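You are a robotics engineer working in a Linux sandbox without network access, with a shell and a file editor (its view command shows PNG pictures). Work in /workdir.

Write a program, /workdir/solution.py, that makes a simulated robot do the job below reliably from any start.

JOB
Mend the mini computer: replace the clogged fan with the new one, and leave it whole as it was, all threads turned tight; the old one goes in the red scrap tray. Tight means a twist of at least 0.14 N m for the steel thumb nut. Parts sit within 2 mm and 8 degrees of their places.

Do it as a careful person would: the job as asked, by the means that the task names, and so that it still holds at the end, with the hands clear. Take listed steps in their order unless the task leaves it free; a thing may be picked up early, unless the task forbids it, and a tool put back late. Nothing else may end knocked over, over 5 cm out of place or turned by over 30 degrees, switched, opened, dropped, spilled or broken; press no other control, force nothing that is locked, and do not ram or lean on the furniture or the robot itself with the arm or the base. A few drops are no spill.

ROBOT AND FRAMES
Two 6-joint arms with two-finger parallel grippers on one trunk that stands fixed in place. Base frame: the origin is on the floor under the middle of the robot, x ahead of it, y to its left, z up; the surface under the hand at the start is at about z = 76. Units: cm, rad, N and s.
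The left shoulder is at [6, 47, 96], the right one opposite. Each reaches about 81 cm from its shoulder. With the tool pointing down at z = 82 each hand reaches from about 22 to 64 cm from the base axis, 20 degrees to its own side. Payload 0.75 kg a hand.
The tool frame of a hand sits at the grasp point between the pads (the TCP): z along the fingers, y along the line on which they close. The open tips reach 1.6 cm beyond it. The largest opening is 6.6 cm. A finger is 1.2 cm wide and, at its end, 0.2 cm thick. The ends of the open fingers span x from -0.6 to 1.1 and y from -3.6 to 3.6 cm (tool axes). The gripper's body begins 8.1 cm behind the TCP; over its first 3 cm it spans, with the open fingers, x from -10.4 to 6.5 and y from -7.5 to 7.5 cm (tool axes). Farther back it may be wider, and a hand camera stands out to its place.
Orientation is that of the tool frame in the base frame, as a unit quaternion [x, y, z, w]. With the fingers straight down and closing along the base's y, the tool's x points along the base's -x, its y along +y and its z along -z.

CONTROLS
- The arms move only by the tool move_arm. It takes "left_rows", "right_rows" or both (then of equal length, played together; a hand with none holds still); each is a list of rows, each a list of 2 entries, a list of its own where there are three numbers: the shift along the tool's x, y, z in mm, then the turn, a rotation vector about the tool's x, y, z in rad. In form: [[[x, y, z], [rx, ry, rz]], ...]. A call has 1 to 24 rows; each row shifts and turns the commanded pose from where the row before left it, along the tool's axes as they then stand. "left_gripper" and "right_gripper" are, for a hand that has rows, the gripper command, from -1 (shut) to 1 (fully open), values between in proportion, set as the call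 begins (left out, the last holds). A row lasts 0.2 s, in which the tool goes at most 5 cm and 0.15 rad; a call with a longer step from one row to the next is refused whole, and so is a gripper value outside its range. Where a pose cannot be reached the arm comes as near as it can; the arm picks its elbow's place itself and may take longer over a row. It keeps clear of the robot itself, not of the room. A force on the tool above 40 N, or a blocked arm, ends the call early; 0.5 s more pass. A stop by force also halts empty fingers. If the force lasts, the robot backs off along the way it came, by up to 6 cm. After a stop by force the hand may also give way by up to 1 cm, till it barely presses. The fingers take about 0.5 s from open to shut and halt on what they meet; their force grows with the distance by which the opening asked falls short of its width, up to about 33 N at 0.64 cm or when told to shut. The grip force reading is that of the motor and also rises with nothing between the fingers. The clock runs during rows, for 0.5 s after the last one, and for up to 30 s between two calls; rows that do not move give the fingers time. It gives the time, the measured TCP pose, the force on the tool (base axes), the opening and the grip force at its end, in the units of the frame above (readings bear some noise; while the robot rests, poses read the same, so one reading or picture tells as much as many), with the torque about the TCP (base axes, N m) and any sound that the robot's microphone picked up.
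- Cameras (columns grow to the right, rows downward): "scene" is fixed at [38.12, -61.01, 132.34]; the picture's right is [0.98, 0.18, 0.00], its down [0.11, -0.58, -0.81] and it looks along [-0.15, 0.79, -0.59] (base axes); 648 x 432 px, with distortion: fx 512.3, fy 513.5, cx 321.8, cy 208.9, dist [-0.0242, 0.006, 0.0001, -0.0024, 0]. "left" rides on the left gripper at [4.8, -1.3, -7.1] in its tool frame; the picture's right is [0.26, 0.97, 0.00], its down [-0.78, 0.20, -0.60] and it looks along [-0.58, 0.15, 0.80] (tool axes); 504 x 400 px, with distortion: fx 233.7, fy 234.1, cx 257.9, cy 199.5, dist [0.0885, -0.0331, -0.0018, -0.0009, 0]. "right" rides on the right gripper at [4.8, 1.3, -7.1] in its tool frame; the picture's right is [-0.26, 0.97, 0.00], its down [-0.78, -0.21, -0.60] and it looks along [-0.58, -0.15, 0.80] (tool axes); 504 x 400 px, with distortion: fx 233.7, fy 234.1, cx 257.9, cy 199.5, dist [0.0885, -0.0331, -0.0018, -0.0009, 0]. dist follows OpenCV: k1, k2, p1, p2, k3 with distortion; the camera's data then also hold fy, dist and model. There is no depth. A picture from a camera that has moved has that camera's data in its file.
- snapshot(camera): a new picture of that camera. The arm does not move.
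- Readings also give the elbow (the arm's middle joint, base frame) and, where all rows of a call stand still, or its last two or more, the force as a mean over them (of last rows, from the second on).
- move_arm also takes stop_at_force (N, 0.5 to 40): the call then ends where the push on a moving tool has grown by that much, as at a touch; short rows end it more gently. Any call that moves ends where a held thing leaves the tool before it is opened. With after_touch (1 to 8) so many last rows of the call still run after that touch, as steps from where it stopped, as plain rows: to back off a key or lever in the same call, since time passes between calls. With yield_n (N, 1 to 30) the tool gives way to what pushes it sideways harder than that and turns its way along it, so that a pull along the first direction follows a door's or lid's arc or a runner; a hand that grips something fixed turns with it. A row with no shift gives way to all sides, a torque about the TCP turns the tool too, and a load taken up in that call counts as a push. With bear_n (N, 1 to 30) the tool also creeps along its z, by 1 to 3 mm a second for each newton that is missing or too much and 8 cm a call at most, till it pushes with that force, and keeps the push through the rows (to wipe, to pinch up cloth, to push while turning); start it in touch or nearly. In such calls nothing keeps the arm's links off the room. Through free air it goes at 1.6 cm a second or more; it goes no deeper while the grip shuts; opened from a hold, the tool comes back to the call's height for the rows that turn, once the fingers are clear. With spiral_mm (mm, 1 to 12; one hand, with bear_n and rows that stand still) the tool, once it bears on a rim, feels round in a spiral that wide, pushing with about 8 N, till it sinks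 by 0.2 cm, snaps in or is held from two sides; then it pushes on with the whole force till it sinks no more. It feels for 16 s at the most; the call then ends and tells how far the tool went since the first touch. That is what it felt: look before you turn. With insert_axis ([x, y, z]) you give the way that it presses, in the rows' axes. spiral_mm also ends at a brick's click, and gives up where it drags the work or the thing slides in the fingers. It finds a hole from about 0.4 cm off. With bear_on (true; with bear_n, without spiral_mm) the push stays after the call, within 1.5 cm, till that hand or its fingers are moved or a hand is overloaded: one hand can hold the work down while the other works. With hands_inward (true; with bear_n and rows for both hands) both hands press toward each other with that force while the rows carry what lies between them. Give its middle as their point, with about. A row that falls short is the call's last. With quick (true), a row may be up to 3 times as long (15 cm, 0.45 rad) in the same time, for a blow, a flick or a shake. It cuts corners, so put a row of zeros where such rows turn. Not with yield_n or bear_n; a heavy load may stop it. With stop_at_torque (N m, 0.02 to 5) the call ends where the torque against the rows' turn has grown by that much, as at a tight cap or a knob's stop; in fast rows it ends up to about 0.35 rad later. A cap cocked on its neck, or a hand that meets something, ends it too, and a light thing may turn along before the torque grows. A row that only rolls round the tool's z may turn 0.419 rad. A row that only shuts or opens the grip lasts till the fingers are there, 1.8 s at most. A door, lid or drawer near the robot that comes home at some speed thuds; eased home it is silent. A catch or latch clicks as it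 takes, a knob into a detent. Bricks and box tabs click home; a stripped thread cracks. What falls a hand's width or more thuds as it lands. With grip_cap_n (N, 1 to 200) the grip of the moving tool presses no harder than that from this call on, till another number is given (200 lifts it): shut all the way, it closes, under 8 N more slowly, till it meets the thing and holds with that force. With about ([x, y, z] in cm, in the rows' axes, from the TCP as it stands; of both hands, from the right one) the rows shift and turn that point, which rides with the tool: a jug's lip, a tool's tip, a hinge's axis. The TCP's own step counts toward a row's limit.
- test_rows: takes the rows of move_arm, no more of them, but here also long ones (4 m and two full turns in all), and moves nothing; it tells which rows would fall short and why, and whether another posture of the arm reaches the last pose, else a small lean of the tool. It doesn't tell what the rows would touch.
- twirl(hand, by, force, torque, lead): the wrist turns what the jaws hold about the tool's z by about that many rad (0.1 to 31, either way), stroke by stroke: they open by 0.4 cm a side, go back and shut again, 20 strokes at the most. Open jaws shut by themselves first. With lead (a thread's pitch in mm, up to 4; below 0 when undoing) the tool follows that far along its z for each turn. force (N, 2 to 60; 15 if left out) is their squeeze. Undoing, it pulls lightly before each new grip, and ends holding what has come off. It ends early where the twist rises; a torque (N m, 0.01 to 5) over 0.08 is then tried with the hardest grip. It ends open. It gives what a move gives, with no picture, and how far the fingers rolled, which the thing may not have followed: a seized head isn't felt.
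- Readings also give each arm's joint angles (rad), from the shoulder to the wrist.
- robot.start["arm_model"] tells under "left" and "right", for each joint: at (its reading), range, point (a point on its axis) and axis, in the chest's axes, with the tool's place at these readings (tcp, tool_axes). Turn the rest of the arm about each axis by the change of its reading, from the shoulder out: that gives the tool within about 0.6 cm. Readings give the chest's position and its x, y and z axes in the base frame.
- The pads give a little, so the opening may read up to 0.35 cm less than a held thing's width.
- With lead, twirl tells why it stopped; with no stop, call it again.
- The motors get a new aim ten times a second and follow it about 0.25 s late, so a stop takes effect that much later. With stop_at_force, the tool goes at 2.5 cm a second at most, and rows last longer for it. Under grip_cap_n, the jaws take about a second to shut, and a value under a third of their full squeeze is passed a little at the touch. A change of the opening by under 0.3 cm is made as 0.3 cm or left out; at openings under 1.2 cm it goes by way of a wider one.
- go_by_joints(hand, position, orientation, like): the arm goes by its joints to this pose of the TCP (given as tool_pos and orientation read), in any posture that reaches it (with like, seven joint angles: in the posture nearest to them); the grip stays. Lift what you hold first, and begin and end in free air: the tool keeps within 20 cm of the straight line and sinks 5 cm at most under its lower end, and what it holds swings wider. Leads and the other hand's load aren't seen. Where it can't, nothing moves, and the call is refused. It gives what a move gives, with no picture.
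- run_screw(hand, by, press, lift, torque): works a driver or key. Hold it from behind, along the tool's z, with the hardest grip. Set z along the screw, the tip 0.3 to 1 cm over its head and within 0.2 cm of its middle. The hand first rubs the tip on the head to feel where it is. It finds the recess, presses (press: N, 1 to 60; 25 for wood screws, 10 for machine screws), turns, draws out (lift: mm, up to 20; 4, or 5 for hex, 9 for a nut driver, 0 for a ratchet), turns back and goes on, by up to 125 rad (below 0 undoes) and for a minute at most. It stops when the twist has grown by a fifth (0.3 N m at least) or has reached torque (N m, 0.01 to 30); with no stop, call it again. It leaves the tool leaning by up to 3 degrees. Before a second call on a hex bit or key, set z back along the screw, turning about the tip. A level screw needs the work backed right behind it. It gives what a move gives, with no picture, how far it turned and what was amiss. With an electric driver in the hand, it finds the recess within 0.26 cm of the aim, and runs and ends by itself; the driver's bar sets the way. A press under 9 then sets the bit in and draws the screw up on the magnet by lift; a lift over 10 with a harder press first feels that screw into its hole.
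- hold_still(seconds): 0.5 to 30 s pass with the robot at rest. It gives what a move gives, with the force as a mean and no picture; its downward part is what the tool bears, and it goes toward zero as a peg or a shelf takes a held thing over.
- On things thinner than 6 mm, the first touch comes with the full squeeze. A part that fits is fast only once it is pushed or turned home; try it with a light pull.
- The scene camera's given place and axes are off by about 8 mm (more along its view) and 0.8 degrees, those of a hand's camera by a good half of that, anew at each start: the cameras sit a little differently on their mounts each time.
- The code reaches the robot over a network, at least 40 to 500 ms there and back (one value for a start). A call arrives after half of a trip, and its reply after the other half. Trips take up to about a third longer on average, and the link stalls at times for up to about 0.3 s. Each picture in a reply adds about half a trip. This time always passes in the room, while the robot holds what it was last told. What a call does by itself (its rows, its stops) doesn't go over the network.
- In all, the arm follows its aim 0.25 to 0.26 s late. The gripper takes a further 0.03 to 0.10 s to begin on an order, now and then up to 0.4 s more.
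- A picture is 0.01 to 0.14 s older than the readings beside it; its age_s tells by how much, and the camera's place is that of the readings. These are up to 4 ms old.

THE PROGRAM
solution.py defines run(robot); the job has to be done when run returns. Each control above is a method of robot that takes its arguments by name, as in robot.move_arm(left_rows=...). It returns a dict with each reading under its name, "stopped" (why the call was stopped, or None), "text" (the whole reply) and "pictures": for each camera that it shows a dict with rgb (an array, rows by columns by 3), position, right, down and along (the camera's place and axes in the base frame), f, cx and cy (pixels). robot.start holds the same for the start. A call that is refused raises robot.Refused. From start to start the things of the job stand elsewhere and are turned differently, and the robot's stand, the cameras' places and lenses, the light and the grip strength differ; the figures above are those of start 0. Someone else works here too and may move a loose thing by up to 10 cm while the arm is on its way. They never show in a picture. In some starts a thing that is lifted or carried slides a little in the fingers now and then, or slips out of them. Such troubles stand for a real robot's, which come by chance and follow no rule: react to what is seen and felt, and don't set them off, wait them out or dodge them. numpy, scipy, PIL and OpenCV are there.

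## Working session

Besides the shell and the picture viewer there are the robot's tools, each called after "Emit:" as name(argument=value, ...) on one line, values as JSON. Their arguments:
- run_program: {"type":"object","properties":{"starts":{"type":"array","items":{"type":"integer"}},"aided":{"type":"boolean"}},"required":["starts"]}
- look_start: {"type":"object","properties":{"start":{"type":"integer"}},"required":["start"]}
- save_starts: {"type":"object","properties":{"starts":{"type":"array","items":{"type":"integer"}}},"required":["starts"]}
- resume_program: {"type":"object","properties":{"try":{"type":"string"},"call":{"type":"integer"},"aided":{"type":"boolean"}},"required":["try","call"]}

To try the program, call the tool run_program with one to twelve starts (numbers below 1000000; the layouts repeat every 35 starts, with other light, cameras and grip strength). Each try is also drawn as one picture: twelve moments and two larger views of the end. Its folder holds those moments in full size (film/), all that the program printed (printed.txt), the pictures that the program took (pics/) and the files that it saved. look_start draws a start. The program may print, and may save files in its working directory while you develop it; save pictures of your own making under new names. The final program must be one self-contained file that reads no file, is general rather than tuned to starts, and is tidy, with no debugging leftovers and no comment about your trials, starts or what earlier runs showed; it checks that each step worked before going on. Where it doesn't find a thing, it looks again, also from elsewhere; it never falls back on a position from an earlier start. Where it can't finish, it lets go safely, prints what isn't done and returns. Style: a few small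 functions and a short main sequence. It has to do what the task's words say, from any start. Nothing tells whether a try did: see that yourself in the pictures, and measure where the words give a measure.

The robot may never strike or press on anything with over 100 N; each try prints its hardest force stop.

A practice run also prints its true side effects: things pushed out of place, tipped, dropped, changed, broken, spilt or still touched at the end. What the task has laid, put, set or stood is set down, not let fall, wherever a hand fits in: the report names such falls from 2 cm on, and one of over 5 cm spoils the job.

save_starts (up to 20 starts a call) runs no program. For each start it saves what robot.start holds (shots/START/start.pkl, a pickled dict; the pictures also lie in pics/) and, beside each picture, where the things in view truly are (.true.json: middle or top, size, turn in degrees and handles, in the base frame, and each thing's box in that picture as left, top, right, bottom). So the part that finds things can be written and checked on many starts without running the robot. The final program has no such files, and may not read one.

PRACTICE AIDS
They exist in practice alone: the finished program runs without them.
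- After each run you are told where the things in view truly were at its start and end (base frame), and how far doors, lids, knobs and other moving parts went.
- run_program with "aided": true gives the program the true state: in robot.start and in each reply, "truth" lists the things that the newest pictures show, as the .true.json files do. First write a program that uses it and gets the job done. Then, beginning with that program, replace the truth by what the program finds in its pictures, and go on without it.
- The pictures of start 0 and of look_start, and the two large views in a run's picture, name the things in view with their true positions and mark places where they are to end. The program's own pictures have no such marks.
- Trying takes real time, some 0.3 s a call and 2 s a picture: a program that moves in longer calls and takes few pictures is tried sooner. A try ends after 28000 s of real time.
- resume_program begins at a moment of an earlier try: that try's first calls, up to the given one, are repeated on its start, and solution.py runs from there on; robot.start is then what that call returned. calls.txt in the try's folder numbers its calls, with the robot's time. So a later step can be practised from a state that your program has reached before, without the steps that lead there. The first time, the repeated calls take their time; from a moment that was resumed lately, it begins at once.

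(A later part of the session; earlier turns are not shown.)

Emit:
run_program(starts=[38,40,42,43,44,45,46,47,48,49,50,52], aided=true)

```text
start 38: the program ran to its end; ended at 1223 s after 729 calls; force stops 0; side effects: none; picture: runs/056_start38/film.png
truly, at the start (base frame, cm): mini computer case middle [42.7, 7.8, 78.1], turned -86.0 degrees; vented lid middle [42.7, 7.8, 78.9], turned -86.0 degrees; new fan middle [29.6, 9.8, 76.5], turned -67.0 degrees; steel thumb nut middle [42.4, 12.6, 80.0], turned -86.0 degrees; steel thumb nut middle [43.0, 3.0, 80.0], turned -86.0 degrees; clogged fan middle [42.7, 7.8, 77.9], turned -86.0 degrees; red scrap tray top [33.8, -6.8, 76.4], turned -109.0 degrees; red scrap tray middle [33.8, -6.8, 77.1], turned -109.0 degrees; empty white reel middle [48.5, -4.5, 77.2], turned -70.0 degrees; kitchen scale tare button middle [57.4, 2.5, 77.9], slid to -0.0 (shut 0.0, open 0.2); mug middle [58.0, -12.0, 80.7], turned -120.0 degrees; soldering iron middle [61.1, 39.4, 79.9], turned -90.0 degrees
truly, at the end (base frame, cm): mini computer case middle [41.0, 11.2, 78.1], turned -70.0 degrees; vented lid middle [41.0, 11.2, 78.9], turned 110.0 degrees; new fan middle [41.0, 11.2, 77.9], turned 110.0 degrees; steel thumb nut middle [39.3, 15.7, 80.0], turned -155.0 degrees; steel thumb nut middle [42.6, 6.7, 80.0], turned -170.0 degrees; clogged fan middle [33.8, -6.9, 76.9], turned -124.0 degrees; red scrap tray top [33.8, -6.8, 76.4], turned -109.0 degrees; red scrap tray middle [33.8, -6.8, 77.1], turned -109.0 degrees; empty white reel middle [48.5, -4.5, 77.2], turned -70.0 degrees; mug middle [58.0, -12.0, 80.7], turned -120.0 degrees
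truly, parts that move: kitchen scale tare button slides from 0 (shut) to 2 (open) mm: -0 at the start, -0 to -0 on the way, -0 at the end; top desk drawer slides from 0 (shut) to 360 (open) mm: 0 at the start, 0 to 0 on the way, 0 at the end; soldering switch slides from 0 (shut) to 12 (open) mm: 0 at the start, 0 to 0 on the way, 0 at the end; spray head slides from 0 (shut) to 5 (open) mm: -0 at the start, -0 to -0 on the way, -0 at the end; middle desk drawer slides from 0 (shut) to 360 (open) mm: 0 at the start, 0 to 0 on the way, 0 at the end
319 take off lid: stopped in row 8 (left hand): the held thing left the tool; the commanded pose is now the measured one
calls 729 t 1222.5 cpu 80 0:0 1:56 2:185 3:302 4:348 5:416 6:449 7:485 8:614 9:728 10:728

start 40: the program ran to its end; ended at 2113 s after 1005 calls; force stops 2, the hardest at 50 N; side effects: none; picture: runs/056_start40/film.png
truly, at the start (base frame, cm): mini computer case middle [36.5, 3.7, 78.1], turned -152.0 degrees; vented lid middle [36.5, 3.7, 78.9], turned -152.0 degrees; new fan middle [45.1, -9.9, 76.5], turned 38.0 degrees; steel thumb nut middle [40.7, 6.0, 80.0], turned -152.0 degrees; steel thumb nut middle [32.2, 1.5, 80.0], turned -152.0 degrees; clogged fan middle [36.5, 3.7, 77.9], turned -152.0 degrees; red scrap tray top [32.6, -9.5, 76.4], turned 100.0 degrees; red scrap tray middle [32.6, -9.5, 77.1], turned 100.0 degrees; empty white reel middle [48.5, -24.5, 77.2], turned -70.0 degrees; kitchen scale tare button middle [57.4, -17.5, 77.9], slid to -0.0 (shut 0.0, open 0.2); mug middle [58.0, -32.0, 80.7], turned -120.0 degrees; soldering iron middle [61.1, 19.4, 79.9], turned -90.0 degrees; green practice board middle [54.5, 31.5, 77.4], turned -90.0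 degrees; lid middle [72.0, -33.0, 97.0], turned -70.0 degrees
truly, at the end (base frame, cm): mini computer case middle [40.8, 0.2, 78.1], turned -120.0 degrees; vented lid middle [40.7, 0.3, 79.0], turned -120.0 degrees; steel thumb nut middle [56.5, -2.4, 77.0], turned 160.0 degrees; steel thumb nut middle [45.0, 18.4, 76.6], turned -125.0 degrees; clogged fan middle [32.9, -10.0, 76.9], turned 174.0 degrees; red scrap tray top [32.6, -9.6, 76.4], turned 98.0 degrees; empty white reel middle [48.5, -24.5, 77.2], turned -70.0 degrees; red scrap tray middle [32.6, -9.6, 77.1], turned 98.0 degrees; mug middle [58.0, -32.0, 80.7], turned -120.0 degrees; kitchen scale tare button middle [57.4, -17.5, 77.9], slid to -0.0 (shut 0.0, open 0.2); top desk drawer middle [43.5, -16.9, 61.8], slid to 0.0 (shut 0.0, open 36.0); soldering iron rest middle [61.0, 21.0, 78.3], turned -90.0 degrees
truly, parts that move: kitchen scale tare button slides from 0 (shut) to 2 (open) mm: -0 at the start, -0 to -0 on the way, -0 at the end; top desk drawer slides from 0 (shut) to 360 (open) mm: 0 at the start, 0 to 0 on the way, 0 at the end; spray head slides from 0 (shut) to 5 (open) mm: -0 at the start, -0 to -0 on the way, -0 at the end; first bay contact spring slides from 0 (shut) to 2 (open) mm: -0 at the start, -0 to -0 on the way, -0 at the end; soldering switch slides from 0 (shut) to 12 (open) mm: 0 at the start, 0 to 0 on the way, 0 at the end
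522 screw on nut: the case is out of sight
536 screw on nut: the fingers missed the nut
573 screw on nut: the fingers missed the nut
610 screw on nut: the fingers missed the nut
635 screw on nut: stopped in row 14 (left hand): the force on the tool passed its limit at 50 N (the readings are from after the stop); the commanded pose is now the measured one
674 screw on nut: the fingers missed the nut
713 screw on nut: stopped in row 1 (left hand): the force on the tool passed its limit at 40 N (the readings are from after the stop); the commanded pose is now the measured one
713 Not done: screw on nut, screw on nut, put case back
753 tidy up: the fingers missed the nut
792 tidy up: the fingers missed the nut
825 tidy up: the fingers missed the nut
857 tidy up: the fingers missed the nut
899 tidy up: the fingers missed the nut
940 tidy up: the fingers missed the nut
calls 1005 t 2112.6 cpu 141 0:0 1:50 2:179 3:284 4:309 5:368 6:436 7:480 8:713 9:1003

start 42: the program ran to its end; ended at 1314 s after 774 calls; force stops 0; side effects: none; picture: runs/056_start42/film.png
truly, at the start (base frame, cm): mini computer case middle [37.9, -5.2, 78.1], turned -82.0 degrees; vented lid middle [37.9, -5.2, 78.9], turned -82.0 degrees; new fan middle [49.6, 12.5, 76.5], turned -59.0 degrees; steel thumb nut middle [37.2, -0.4, 80.0], turned -82.0 degrees; steel thumb nut middle [38.5, -10.0, 80.0], turned -82.0 degrees; red scrap tray top [52.5, -3.3, 76.4], turned -163.0 degrees; empty white reel middle [53.5, -19.5, 77.2], turned -70.0 degrees; mug middle [63.0, -27.0, 80.7], turned -120.0 degrees; red scrap tray middle [52.5, -3.3, 77.1], turned -163.0 degrees; kitchen scale tare button middle [62.4, -12.5, 77.9], slid to -0.0 (shut 0.0, open 0.2); lid middle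 [77.0, -28.0, 97.0], turned -70.0 degrees; water bottle middle [77.0, -28.0, 86.6], turned -70.0 degrees; top desk drawer middle [48.5, -11.9, 61.8], slid to 0.0 (shut 0.0, open 36.0); kitchen scale middle [71.0, -7.0, 76.9], turned -90.0 degrees
truly, at the end (base frame, cm): mini computer case middle [37.8, -5.4, 78.1], turned -82.0 degrees; vented lid middle [37.8, -5.4, 78.9], turned -82.0 degrees; new fan middle [37.8, -5.4, 77.9], turned 98.0 degrees; steel thumb nut middle [37.1, -0.7, 80.0], turned -82.0 degrees; steel thumb nut middle [38.5, -10.2, 80.0], turned -61.0 degrees; clogged fan middle [52.7, -3.0, 76.9], turned -88.0 degrees; red scrap tray top [52.5, -3.3, 76.4], turned -163.0 degrees; empty white reel middle [53.5, -19.5, 77.2], turned -70.0 degrees; mug middle [63.0, -27.0, 80.7], turned -120.0 degrees; red scrap tray middle [52.5, -3.3, 77.1], turned -163.0 degrees
truly, parts that move: kitchen scale tare button slides from 0 (shut) to 2 (open) mm: -0 at the start, -0 to -0 on the way, -0 at the end; top desk drawer slides from 0 (shut) to 360 (open) mm: 0 at the start, 0 to 0 on the way, 0 at the end; spray head slides from 0 (shut) to 5 (open) mm: -0 at the start, -0 to -0 on the way, -0 at the end; middle desk drawer slides from 0 (shut) to 360 (open) mm: 0 at the start, 0 to 0 on the way, 0 at the end
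calls 774 t 1314.1 cpu 79 0:0 1:50 2:188 3:304 4:335 5:409 6:444 7:511 8:625 9:735 10:773

start 43: the program ran to its end; ended at 1311 s after 761 calls; force stops 0; side effects: none; picture: runs/056_start43/film.png
truly, at the start (base frame, cm): mini computer case middle [43.1, 5.6, 78.1], turned -116.0 degrees; vented lid middle [43.1, 5.6, 78.9], turned -116.0 degrees; new fan middle [46.4, -7.4, 76.5], turned 131.0 degrees; steel thumb nut middle [45.3, 9.9, 80.0], turned -116.0 degrees; steel thumb nut middle [41.0, 1.3, 80.0], turned -116.0 degrees; clogged fan middle [43.1, 5.6, 77.9], turned -116.0 degrees; red scrap tray top [46.9, -21.7, 76.4], turned -82.0 degrees; soldering iron middle [71.1, 29.4, 79.9], turned -90.0 degrees; red scrap tray middle [46.9, -21.7, 77.1], turned -82.0 degrees; empty white reel middle [58.5, -14.5, 77.2], turned -70.0 degrees; soldering iron rest middle [71.0, 31.0, 78.3], turned -90.0 degrees; kitchen scale tare button middle [67.4, -7.5, 77.9], slid to -0.0 (shut 0.0, open 0.2); green practice board middle [64.5, 41.5, 77.4], turned -90.0 degrees; steel board holder middle [64.5, 41.5, 76.7], turned -90.0 degrees; top desk drawer middle [53.5, -6.9, 61.8], slid to 0.0 (shut 0.0, open 36.0)
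truly, at the end (base frame, cm): mini computer case middle [42.0, 8.9, 78.1], turned -117.0 degrees; vented lid middle [42.0, 8.9, 78.9], turned -117.0 degrees; new fan middle [42.0, 8.9, 77.9], turned 153.0 degrees; steel thumb nut middle [44.2, 13.2, 80.0], turned -121.0 degrees; steel thumb nut middle [39.9, 4.6, 80.0], turned 154.0 degrees; clogged fan middle [47.0, -21.6, 76.9], turned -97.0 degrees; red scrap tray top [46.9, -21.7, 76.4], turned -82.0 degrees; red scrap tray middle [46.9, -21.7, 77.1], turned -82.0 degrees; empty white reel middle [58.5, -14.5, 77.2], turned -70.0 degrees; green practice board middle [64.5, 41.5, 77.4], turned -90.0 degrees; steel board holder middle [64.5, 41.5, 76.7], turned -90.0 degrees
truly, parts that move: kitchen scale tare button slides from 0 (shut) to 2 (open) mm: -0 at the start, -0 to -0 on the way, -0 at the end; top desk drawer slides from 0 (shut) to 360 (open) mm: 0 at the start, 0 to 0 on the way, 0 at the end; middle desk drawer slides from 0 (shut) to 360 (open) mm: 0 at the start, 0 to 0 on the way, 0 at the end
calls 761 t 1310.6 cpu 78 0:0 1:54 2:167 3:308 4:333 5:401 6:453 7:495 8:622 9:760 10:760

start 44: the program ran to its end; ended at 1453 s after 782 calls; force stops 0; side effects: none; picture: runs/056_start44/film.png
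truly, at the start (base frame, cm): mini computer case middle [43.4, 16.3, 78.1], turned -22.0 degrees; vented lid middle [43.4, 16.3, 78.9], turned -22.0 degrees; new fan middle [35.3, -0.2, 76.5], turned 135.0 degrees; steel thumb nut middle [38.9, 18.1, 80.0], turned -22.0 degrees; steel thumb nut middle [47.8, 14.5, 80.0], turned -22.0 degrees; clogged fan middle [43.4, 16.3, 77.9], turned -22.0 degrees; red scrap tray top [37.7, -10.2, 76.4], turned -86.0 degrees; red scrap tray middle [37.7, -10.2, 77.1], turned -86.0 degrees; empty white reel middle [48.5, -4.5, 77.2], turned -70.0 degrees; mug middle [58.0, -12.0, 80.7], turned -120.0 degrees; kitchen scale tare button middle [57.4, 2.5, 77.9], slid to -0.0 (shut 0.0, open 0.2); soldering iron middle [61.1, 39.5, 79.9], turned -90.0 degrees; green practice board middle [54.5, 51.5, 77.4], turned -90.0 degrees; soldering iron rest middle [61.0, 41.0, 78.3], turned -90.0 degrees; steel board holder middle [54.5, 51.5, 76.7], turned -90.0 degrees; water bottle middle [72.0, -13.0, 86.6], turned -70.0 degrees
truly, at the end (base frame, cm): mini computer case middle [39.7, 14.9, 78.1], turned -4.0 degrees; vented lid middle [39.6, 15.0, 78.9], turned 176.0 degrees; new fan middle [39.7, 14.9, 77.9], turned 176.0 degrees; steel thumb nut middle [34.9, 15.2, 80.0], turned -18.0 degrees; steel thumb nut middle [44.5, 14.6, 80.0], turned -19.0 degrees; clogged fan middle [38.0, -10.2, 76.9], turned 49.0 degrees; red scrap tray top [37.7, -10.2, 76.4], turned -86.0 degrees; red scrap tray middle [37.7, -10.2, 77.1], turned -86.0 degrees; green practice board middle [54.5, 51.5, 77.4], turned -90.0 degrees; soldering iron middle [61.1, 39.5, 79.9], turned -90.0 degrees; steel board holder middle [54.5, 51.5, 76.7], turned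 -90.0 degrees; empty white reel middle [48.5, -4.5, 77.2], turned -70.0 degrees; soldering iron rest middle [61.0, 41.0, 78.3], turned -90.0 degrees; mug middle [58.0, -12.0, 80.7], turned -120.0 degrees
truly, parts that move: kitchen scale tare button slides from 0 (shut) to 2 (open) mm: -0 at the start, -0 to -0 on the way, -0 at the end; top desk drawer slides from 0 (shut) to 360 (open) mm: 0 at the start, 0 to 0 on the way, 0 at the end; middle desk drawer slides from 0 (shut) to 360 (open) mm: 0 at the start, 0 to 0 on the way, 0 at the end
462 put on lid: stopped in row 6 (left hand): the held thing left the tool; the commanded pose is now the measured one
calls 782 t 1453.1 cpu 84 0:0 1:57 2:194 3:323 4:351 5:405 6:447 7:528 8:666 9:780 10:780

start 45: the program ran to its end; ended at 1254 s after 800 calls; force stops 0; side effects: none; picture: runs/056_start45/film.png
truly, at the start (base frame, cm): mini computer case middle [35.5, 6.9, 78.1], turned -57.0 degrees; vented lid middle [35.5, 6.9, 78.9], turned -57.0 degrees; new fan middle [39.0, -11.1, 76.5], turned 87.0 degrees; steel thumb nut middle [32.9, 10.9, 80.0], turned -57.0 degrees; steel thumb nut middle [38.1, 2.8, 80.0], turned -57.0 degrees; red scrap tray top [52.0, 6.1, 76.4], turned -76.0 degrees; red scrap tray middle [52.0, 6.1, 77.1], turned -76.0 degrees; empty white reel middle [53.5, -9.5, 77.2], turned -70.0 degrees; mug middle [63.0, -17.0, 80.7], turned -120.0 degrees; soldering iron middle [66.1, 34.4, 79.9], turned -90.0 degrees; kitchen scale tare button middle [62.4, -2.5, 77.9], slid to -0.0 (shut 0.0, open 0.2); soldering iron rest middle [66.0, 36.0, 78.3], turned -90.0 degrees; green practice board middle [59.5, 46.5, 77.4], turned -90.0 degrees; top desk drawer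 middle [48.5, -1.9, 61.8], slid to 0.0 (shut 0.0, open 36.0); kitchen scale middle [71.0, 3.0, 76.9], turned -90.0 degrees
truly, at the end (base frame, cm): mini computer case middle [34.6, 7.1, 78.1], turned -60.0 degrees; vented lid middle [34.6, 7.1, 78.9], turned -60.0 degrees; new fan middle [34.6, 7.1, 77.9], turned 30.0 degrees; steel thumb nut middle [32.3, 11.3, 80.0], turned -100.0 degrees; steel thumb nut middle [37.0, 2.9, 80.0], turned -72.0 degrees; empty white reel middle [53.5, -9.5, 77.2], turned -70.0 degrees; mug middle [63.0, -17.0, 80.7], turned -120.0 degrees
truly, parts that move: kitchen scale tare button slides from 0 (shut) to 2 (open) mm: -0 at the start, -0 to -0 on the way, -0 at the end; top desk drawer slides from 0 (shut) to 360 (open) mm: 0 at the start, 0 to 0 on the way, 0 at the end; soldering switch slides from 0 (shut) to 12 (open) mm: 0 at the start, 0 to 0 on the way, 0 at the end; middle desk drawer slides from 0 (shut) to 360 (open) mm: 0 at the start, 0 to 0 on the way, 0 at the end
358 scrap old fan: a pose is out of reach
360 scrap old fan: stopped in row 9 (left hand): the held thing left the tool; the commanded pose is now the measured one
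calls 800 t 1253.6 cpu 99 0:0 1:60 2:186 3:296 4:323 5:391 6:454 7:492 8:614 9:798 10:798

start 46: the program ran to its end; ended at 1095 s after 693 calls; force stops 0; side effects: none; picture: runs/056_start46/film.png
truly, at the start (base frame, cm): mini computer case middle [40.9, 7.0, 78.1], turned -105.0 degrees; vented lid middle [40.9, 7.0, 78.9], turned -105.0 degrees; new fan middle [30.5, 7.4, 76.5], turned 158.0 degrees; steel thumb nut middle [42.1, 11.7, 80.0], turned -105.0 degrees; steel thumb nut middle [39.7, 2.4, 80.0], turned -105.0 degrees; clogged fan middle [40.9, 7.0, 77.9], turned -105.0 degrees; red scrap tray top [38.2, -12.2, 76.4], turned -83.0 degrees; red scrap tray middle [38.2, -12.2, 77.1], turned -83.0 degrees; empty white reel middle [48.5, -4.5, 77.2], turned -70.0 degrees; soldering iron middle [61.1, 39.4, 79.9], turned -90.0 degrees; kitchen scale tare button middle [57.4, 2.5, 77.9], slid to -0.0 (shut 0.0, open 0.2); mug middle [58.0, -12.0, 80.7], turned -120.0 degrees; soldering iron rest middle [61.0, 41.0, 78.3], turned -90.0 degrees; kitchen scale middle [66.0, 8.0, 76.9], turned -90.0 degrees
truly, at the end (base frame, cm): mini computer case middle [41.2, 7.1, 78.1], turned -105.0 degrees; vented lid middle [41.2, 7.1, 78.9], turned -105.0 degrees; new fan middle [41.2, 7.1, 77.9], turned -105.0 degrees; steel thumb nut middle [42.5, 11.8, 80.0], turned -58.0 degrees; steel thumb nut middle [40.0, 2.5, 80.0], turned -150.0 degrees; clogged fan middle [38.3, -12.4, 76.9], turned 7.0 degrees; red scrap tray top [38.2, -12.3, 76.4], turned -83.0 degrees; red scrap tray middle [38.2, -12.3, 77.1], turned -83.0 degrees; soldering iron middle [61.1, 39.4, 79.9], turned -90.0 degrees; soldering iron rest middle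 [61.0, 41.0, 78.3], turned -90.0 degrees; empty white reel middle [48.5, -4.5, 77.2], turned -70.0 degrees; mug middle [58.0, -12.0, 80.7], turned -120.0 degrees
truly, parts that move: kitchen scale tare button slides from 0 (shut) to 2 (open) mm: -0 at the start, -0 to -0 on the way, -0 at the end; top desk drawer slides from 0 (shut) to 360 (open) mm: 0 at the start, 0 to 0 on the way, 0 at the end; soldering switch slides from 0 (shut) to 12 (open) mm: 0 at the start, 0 to 0 on the way, 0 at the end; middle desk drawer slides from 0 (shut) to 360 (open) mm: 0 at the start, 0 to 0 on the way, 0 at the end
calls 693 t 1095.0 cpu 71 0:0 1:54 2:170 3:276 4:301 5:349 6:385 7:418 8:549 9:660 10:691

start 47: the program ran to its end; ended at 1649 s after 841 calls; force stops 0; side effects: none; picture: runs/056_start47/film.png
truly, at the start (base frame, cm): mini computer case middle [51.3, 16.6, 78.1], turned -119.0 degrees; vented lid middle [51.3, 16.6, 78.9], turned -119.0 degrees; new fan middle [39.0, 3.9, 76.5], turned -173.0 degrees; steel thumb nut middle [53.7, 20.8, 80.0], turned -119.0 degrees; steel thumb nut middle [49.0, 12.4, 80.0], turned -119.0 degrees; clogged fan middle [51.3, 16.6, 77.9], turned -119.0 degrees; red scrap tray top [42.0, -5.2, 76.4], turned 99.0 degrees; red scrap tray middle [42.0, -5.2, 77.1], turned 99.0 degrees; empty white reel middle [53.5, 0.5, 77.2], turned -70.0 degrees; mug middle [63.0, -7.0, 80.7], turned -120.0 degrees; soldering iron middle [66.1, 44.4, 79.9], turned -90.0 degrees; kitchen scale tare button middle [62.4, 7.5, 77.9], slid to -0.0 (shut 0.0, open 0.2); green practice board middle [59.5, 56.5, 77.4], turned -90.0 degrees; soldering iron rest middle [66.0, 46.0, 78.3], turned -90.0 degrees; steel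 board holder middle [59.5, 56.5, 76.7], turned -90.0 degrees; lid middle [77.0, -8.0, 97.0], turned -70.0 degrees
truly, at the end (base frame, cm): mini computer case middle [50.9, 17.6, 78.1], turned -117.0 degrees; vented lid middle [50.9, 17.6, 78.9], turned -117.0 degrees; new fan middle [50.9, 17.6, 77.9], turned 63.0 degrees; steel thumb nut middle [53.1, 21.9, 80.0], turned -81.0 degrees; steel thumb nut middle [48.7, 13.3, 80.0], turned -74.0 degrees; clogged fan middle [42.1, -5.2, 76.9], turned 174.0 degrees; red scrap tray top [42.0, -5.3, 76.4], turned 99.0 degrees; red scrap tray middle [42.0, -5.3, 77.1], turned 99.0 degrees
truly, parts that move: kitchen scale tare button slides from 0 (shut) to 2 (open) mm: -0 at the start, -0 to -0 on the way, -0 at the end; top desk drawer slides from 0 (shut) to 360 (open) mm: 0 at the start, 0 to 0 on the way, 0 at the end; middle desk drawer slides from 0 (shut) to 360 (open) mm: 0 at the start, 0 to 0 on the way, 0 at the end
336 scrap old fan: stopped in row 4 (left hand): the held thing left the tool; the commanded pose is now the measured one
360 scrap old fan: the hands could not both get at the case where it stood
calls 841 t 1648.5 cpu 90 0:0 1:51 2:181 3:294 4:324 5:430 6:468 7:508 8:686 9:810 10:840

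start 48: the program ran to its end; ended at 1462 s after 735 calls; force stops 0; side effects: none; picture: runs/056_start48/film.png
truly, at the start (base frame, cm): mini computer case middle [40.0, 13.0, 78.1], turned -133.0 degrees; vented lid middle [40.0, 13.0, 78.9], turned -133.0 degrees; new fan middle [34.6, 0.7, 76.5], turned -165.0 degrees; steel thumb nut middle [43.3, 16.5, 80.0], turned -133.0 degrees; steel thumb nut middle [36.7, 9.5, 80.0], turned -133.0 degrees; clogged fan middle [40.0, 13.0, 77.9], turned -133.0 degrees; red scrap tray top [37.1, -18.7, 76.4], turned -85.0 degrees; red scrap tray middle [37.1, -18.7, 77.1], turned -85.0 degrees; empty white reel middle [53.5, -9.5, 77.2], turned -70.0 degrees; mug middle [63.0, -17.0, 80.7], turned -120.0 degrees; kitchen scale tare button middle [62.4, -2.5, 77.9], slid to -0.0 (shut 0.0, open 0.2); lid middle [77.0, -18.0, 97.0], turned -70.0 degrees; top desk drawer middle [48.5, -1.9, 61.8], slid to 0.0 (shut 0.0, open 36.0)
truly, at the end (base frame, cm): mini computer case middle [39.0, 15.5, 78.1], turned -120.0 degrees; vented lid middle [39.0, 15.5, 78.9], turned -120.0 degrees; new fan middle [39.0, 15.5, 77.9], turned -30.0 degrees; steel thumb nut middle [41.4, 19.7, 80.0], turned -127.0 degrees; steel thumb nut middle [36.6, 11.3, 80.0], turned -64.0 degrees; clogged fan middle [37.3, -18.3, 76.9], turned 95.0 degrees; red scrap tray top [37.3, -18.4, 76.4], turned -85.0 degrees; red scrap tray middle [37.3, -18.4, 77.1], turned -85.0 degrees; empty white reel middle [53.5, -9.5, 77.2], turned -70.0 degrees; mug middle [63.0, -17.0, 80.7], turned -120.0 degrees
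truly, parts that move: kitchen scale tare button slides from 0 (shut) to 2 (open) mm: -0 at the start, -0 to -0 on the way, -0 at the end; top desk drawer slides from 0 (shut) to 360 (open) mm: 0 at the start, 0 to 0 on the way, 0 at the end; soldering switch slides from 0 (shut) to 12 (open) mm: 0 at the start, 0 to 0 on the way, 0 at the end; middle desk drawer slides from 0 (shut) to 360 (open) mm: 0 at the start, 0 to 0 on the way, 0 at the end
calls 735 t 1462.1 cpu 76 0:0 1:58 2:180 3:287 4:313 5:396 6:443 7:482 8:602 9:734 10:734

start 49: the program ran to its end; ended at 860 s after 560 calls; force stops 1, the hardest at 42 N; side effects: mc case is still touched; picture: runs/056_start49/film.png
truly, at the start (base frame, cm): mini computer case middle [43.2, -1.2, 78.1], turned -80.0 degrees; vented lid middle [43.2, -1.2, 78.9], turned -80.0 degrees; new fan middle [38.2, 12.3, 76.5], turned 32.0 degrees; steel thumb nut middle [42.4, 3.5, 80.0], turned -80.0 degrees; steel thumb nut middle [44.1, -6.0, 80.0], turned -80.0 degrees; clogged fan middle [43.2, -1.2, 77.9], turned -80.0 degrees; red scrap tray top [35.0, -15.5, 76.4], turned 169.0 degrees; red scrap tray middle [35.0, -15.5, 77.1], turned 169.0 degrees; empty white reel middle [48.5, -14.5, 77.2], turned -70.0 degrees; soldering iron middle [61.1, 29.5, 79.9], turned -90.0 degrees; kitchen scale tare button middle [57.4, -7.5, 77.9], slid to -0.0 (shut 0.0, open 0.2); mug middle [58.0, -22.0, 80.7], turned -120.0 degrees; soldering iron rest middle [61.0, 31.0, 78.3], turned -90.0 degrees
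truly, at the end (base frame, cm): mini computer case middle [41.1, 4.2, 78.1], turned -127.0 degrees; vented lid middle [50.8, 14.6, 76.4], turned 110.0 degrees; new fan middle [35.1, -15.5, 76.9], turned -86.0 degrees; steel thumb nut middle [31.5, 6.8, 76.6], turned -162.0 degrees; clogged fan middle [38.9, 2.6, 78.6], turned 177.0 degrees; red scrap tray top [35.0, -15.5, 76.4], turned 169.0 degrees; kitchen scale tare button middle [57.4, -7.5, 77.9], slid to -0.0 (shut 0.0, open 0.2); top desk drawer middle [43.5, -6.9, 61.8], slid to 0.0 (shut 0.0, open 36.0); empty white reel middle [48.5, -14.5, 77.2], turned -70.0 degrees; red scrap tray middle [35.0, -15.5, 77.1], turned 169.0 degrees; soldering iron middle [61.1, 29.5, 79.9], turned -90.0 degrees; kitchen scale middle [66.0, -2.0, 76.9], turned -90.0 degrees; soldering iron rest middle [61.0, 31.0, 78.3], turned -90.0 degrees; soldering iron lead middle [72.3, 16.6, 76.6]; mug middle [58.0, -22.0, 80.7], turned -120.0 degrees; steel board holder middle [54.5, 41.5, 76.7], turned -90.0 degrees
truly, parts that move: kitchen scale tare button slides from 0 (shut) to 2 (open) mm: -0 at the start, -0 to -0 on the way, -0 at the end; top desk drawer slides from 0 (shut) to 360 (open) mm: 0 at the start, 0 to 0 on the way, 0 at the end; middle desk drawer slides from 0 (shut) to 360 (open) mm: 0 at the start, 0 to 0 on the way, 0 at the end; soldering switch slides from 0 (shut) to 12 (open) mm: 0 at the start, 0 to 0 on the way, 0 at the end
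319 take off lid: stopped in row 15 (left hand): the held thing left the tool; the commanded pose is now the measured one
373 scrap old fan: stopped in row 4 (left hand): the held thing left the tool; the commanded pose is now the measured one
450 fit new fan: the new fan is out of sight
462 fit new fan: the new fan is out of sight
473 fit new fan: the new fan is out of sight
481 fit new fan: the new fan is out of sight
491 fit new fan: the new fan is out of sight
518 fit new fan: stopped in row 6 (left hand): the force on the tool passed its limit at 42 N (the readings are from after the stop); the commanded pose is now the measured one
520 fit new fan: a pose is out of reach
520 Not done: fit new fan, put on lid, screw on nut, screw on nut, put case back
522 tidy up: a pose is out of reach
524 tidy up: a pose is out of reach
526 tidy up: a pose is out of reach
528 tidy up: a pose is out of reach
530 tidy up: a pose is out of reach
532 tidy up: a pose is out of reach
534 tidy up: a pose is out of reach
536 put down: a pose is out of reach
538 put down: a pose is out of reach
540 put down: a pose is out of reach
542 put down: a pose is out of reach
544 put down: a pose is out of reach
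546 put down: a pose is out of reach
548 put down: a pose is out of reach
548 withdraw: a pose is out of reach
550 withdraw: a pose is out of reach
552 withdraw: a pose is out of reach
554 withdraw: a pose is out of reach
556 withdraw: a pose is out of reach
558 withdraw: a pose is out of reach
560 withdraw: a pose is out of reach
calls 560 t 860.4 cpu 60 0:0 1:50 2:183 3:295 4:325 5:433 6:520 7:534 8:548

start 50: the program ran to its end; ended at 1235 s after 724 calls; force stops 0; side effects: none; picture: runs/056_start50/film.png
truly, at the start (base frame, cm): mini computer case middle [35.2, 5.2, 78.1], turned -151.0 degrees; vented lid middle [35.2, 5.2, 78.9], turned -151.0 degrees; new fan middle [48.5, -1.9, 76.5], turned -12.0 degrees; steel thumb nut middle [39.4, 7.5, 80.0], turned -151.0 degrees; steel thumb nut middle [31.0, 2.9, 80.0], turned -151.0 degrees; clogged fan middle [35.2, 5.2, 77.9], turned -151.0 degrees; red scrap tray top [36.0, -14.5, 76.4], turned 91.0 degrees; red scrap tray middle [36.0, -14.5, 77.1], turned 91.0 degrees; empty white reel middle [48.5, -14.5, 77.2], turned -70.0 degrees; soldering iron middle [61.1, 29.5, 79.9], turned -90.0 degrees; kitchen scale tare button middle [57.4, -7.5, 77.9], slid to -0.0 (shut 0.0, open 0.2); mug middle [58.0, -22.0, 80.7], turned -120.0 degrees; soldering iron rest middle [61.0, 31.0, 78.3], turned -90.0 degrees; green practice board middle [54.5, 41.5, 77.4], turned -90.0 degrees; steel board holder middle [54.5, 41.5, 76.7], turned -90.0 degrees
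truly, at the end (base frame, cm): mini computer case middle [35.4, 5.5, 78.1], turned -142.0 degrees; vented lid middle [35.5, 5.6, 78.9], turned -142.0 degrees; new fan middle [35.4, 5.5, 77.9], turned -52.0 degrees; steel thumb nut middle [39.2, 8.5, 80.0], turned -142.0 degrees; steel thumb nut middle [31.7, 2.6, 80.0], turned -163.0 degrees; clogged fan middle [36.1, -14.3, 76.9], turned -179.0 degrees; red scrap tray top [36.0, -14.5, 76.4], turned 91.0 degrees; red scrap tray middle [36.0, -14.5, 77.1], turned 91.0 degrees; empty white reel middle [48.5, -14.5, 77.2], turned -70.0 degrees; green practice board middle [54.5, 41.5, 77.4], turned -90.0 degrees; steel board holder middle [54.5, 41.5, 76.7], turned -90.0 degrees; mug middle [58.0, -22.0, 80.7], turned -120.0 degrees; soldering iron middle [61.1, 29.5, 79.9], turned -90.0 degrees; soldering iron rest middle [61.0, 31.0, 78.3], turned -90.0 degrees; kitchen scale tare button middle [57.4, -7.5, 77.9], slid to -0.0 (shut 0.0, open 0.2)
truly, parts that move: kitchen scale tare button slides from 0 (shut) to 2 (open) mm: -0 at the start, -0 to -0 on the way, -0 at the end; top desk drawer slides from 0 (shut) to 360 (open) mm: 0 at the start, 0 to 0 on the way, 0 at the end; spray head slides from 0 (shut) to 5 (open) mm: -0 at the start, -0 to -0 on the way, -0 at the end; soldering switch slides from 0 (shut) to 12 (open) mm: 0 at the start, 0 to 0 on the way, 0 at the end
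calls 724 t 1234.8 cpu 81 0:0 1:61 2:175 3:277 4:301 5:382 6:466 7:499 8:609 9:722 10:722

start 52: the program ran to its end; ended at 1343 s after 875 calls; force stops 0; side effects: none; picture: runs/056_start52/film.png
truly, at the start (base frame, cm): mini computer case middle [45.6, 13.9, 78.1], turned -73.0 degrees; vented lid middle [45.6, 13.9, 78.9], turned -73.0 degrees; new fan middle [36.3, 16.7, 76.5], turned 145.0 degrees; steel thumb nut middle [44.2, 18.5, 80.0], turned -73.0 degrees; steel thumb nut middle [46.9, 9.3, 80.0], turned -73.0 degrees; red scrap tray top [35.7, -3.7, 76.4], turned -41.0 degrees; red scrap tray middle [35.7, -3.7, 77.1], turned -41.0 degrees; empty white reel middle [48.5, -4.5, 77.2], turned -70.0 degrees; soldering iron middle [61.1, 39.4, 79.9], turned -90.0 degrees; green practice board middle [54.5, 51.5, 77.4], turned -90.0 degrees; steel board holder middle [54.5, 51.5, 76.7], turned -90.0 degrees; kitchen scale tare button middle [57.4, 2.5, 77.9], slid to -0.0 (shut 0.0, open 0.2); mug middle [58.0, -12.0, 80.7], turned -120.0 degrees; soldering iron rest middle [61.0, 41.0, 78.3], turned -90.0 degrees; top desk drawer middle [43.5, 3.1, 61.8], slid to 0.0 (shut 0.0, open 36.0); lid middle [72.0, -13.0, 97.0], turned -70.0 degrees
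truly, at the end (base frame, cm): mini computer case middle [45.7, 15.7, 78.1], turned -64.0 degrees; vented lid middle [45.7, 15.8, 78.9], turned -64.0 degrees; new fan middle [45.7, 15.7, 77.9], turned -64.0 degrees; steel thumb nut middle [43.5, 20.0, 80.0], turned -114.0 degrees; steel thumb nut middle [47.8, 11.4, 80.0], turned 17.0 degrees; clogged fan middle [35.9, -4.0, 76.9], turned 94.0 degrees; red scrap tray top [35.8, -3.8, 76.4], turned -41.0 degrees; red scrap tray middle [35.8, -3.8, 77.1], turned -41.0 degrees; green practice board middle [54.5, 51.5, 77.4], turned -90.0 degrees; soldering iron middle [61.1, 39.4, 79.9], turned -90.0 degrees; steel board holder middle [54.5, 51.5, 76.7], turned -90.0 degrees; soldering iron rest middle [61.0, 41.0, 78.3], turned -90.0 degrees; empty white reel middle [48.5, -4.5, 77.2], turned -70.0 degrees; mug middle [58.0, -12.0, 80.7], turned -120.0 degrees
truly, parts that move: kitchen scale tare button slides from 0 (shut) to 2 (open) mm: -0 at the start, -0 to -0 on the way, -0 at the end; top desk drawer slides from 0 (shut) to 360 (open) mm: 0 at the start, 0 to 0 on the way, 0 at the end; soldering switch slides from 0 (shut) to 12 (open) mm: 0 at the start, 0 to 0 on the way, 0 at the end; middle desk drawer slides from 0 (shut) to 360 (open) mm: 0 at the start, 0 to 0 on the way, 0 at the end
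549 screw on nut: the fingers missed the nut
calls 875 t 1343.5 cpu 88 0:0 1:60 2:173 3:310 4:342 5:402 6:446 7:515 8:716 9:874 10:874
```

```bash
cd /workdir; ls; ls dev dev/src; wc -l dev/src/*.py; ls runs 2>/dev/null | tail -20
```

```text
dev
pics
runs
shots
solution.py
start0
dev:
X.pkl
X2.pkl
__pycache__
a1
a1.py
a2
a2.py
a3
a3.py
a4.py
a5.py
arm1.py
base0.py
build.py
cam.py
dbg.py
dry.py
dry1.txt
e1.py
e2.py
e3.py
ed.py
exp.py
f1.py
f2.py
f3.py
fit0.pkl
fit18.pkl
fit26.pkl
fit4.pkl
kin.py
lg.sh
lib2.py
lib3.py
lv.py
m.py
m2.py
mont.py
o.png
o1.png
pv.py
q.py
reach.py
rect.py
res.sh
scene0.png
scene1.png
scene2.png
sol.py
sol_probe.py
sol_wrap.py
src
src_034
src_038
src_039
src_047
src_052
summ.py
t1.py
t10.py
t11.py
t12.py
t13.py
t14.py
t15.py
t16.py
t17.py
t18.py
t19.py
t2.py
t20.py
t21.py
t22.py
t23.py
t24.py
t25.py
t26.py
t27.py
t3.py
t4.py
t5.py
t6.py
t7.py
t8.py
t9.py
tune.py
vis1.py
vv.py
wrap.py

dev/src:
a_geom.py
b_models.py
c_picture.py
d_arm.py
e_hand.py
f_table.py
g_bench.py
h_job.py
   69 dev/src/a_geom.py
  129 dev/src/b_models.py
  134 dev/src/c_picture.py
  176 dev/src/d_arm.py
  112 dev/src/e_hand.py
   54 dev/src/f_table.py
  276 dev/src/g_bench.py
  617 dev/src/h_job.py
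 1567 total
055_start40
055_start41
055_start51
055_start53
055_start60
055_start62
055_start65
055_start67
056_start38
056_start40
056_start42
056_start43
056_start44
056_start45
056_start46
056_start47
056_start48
056_start49
056_start50
056_start52
```

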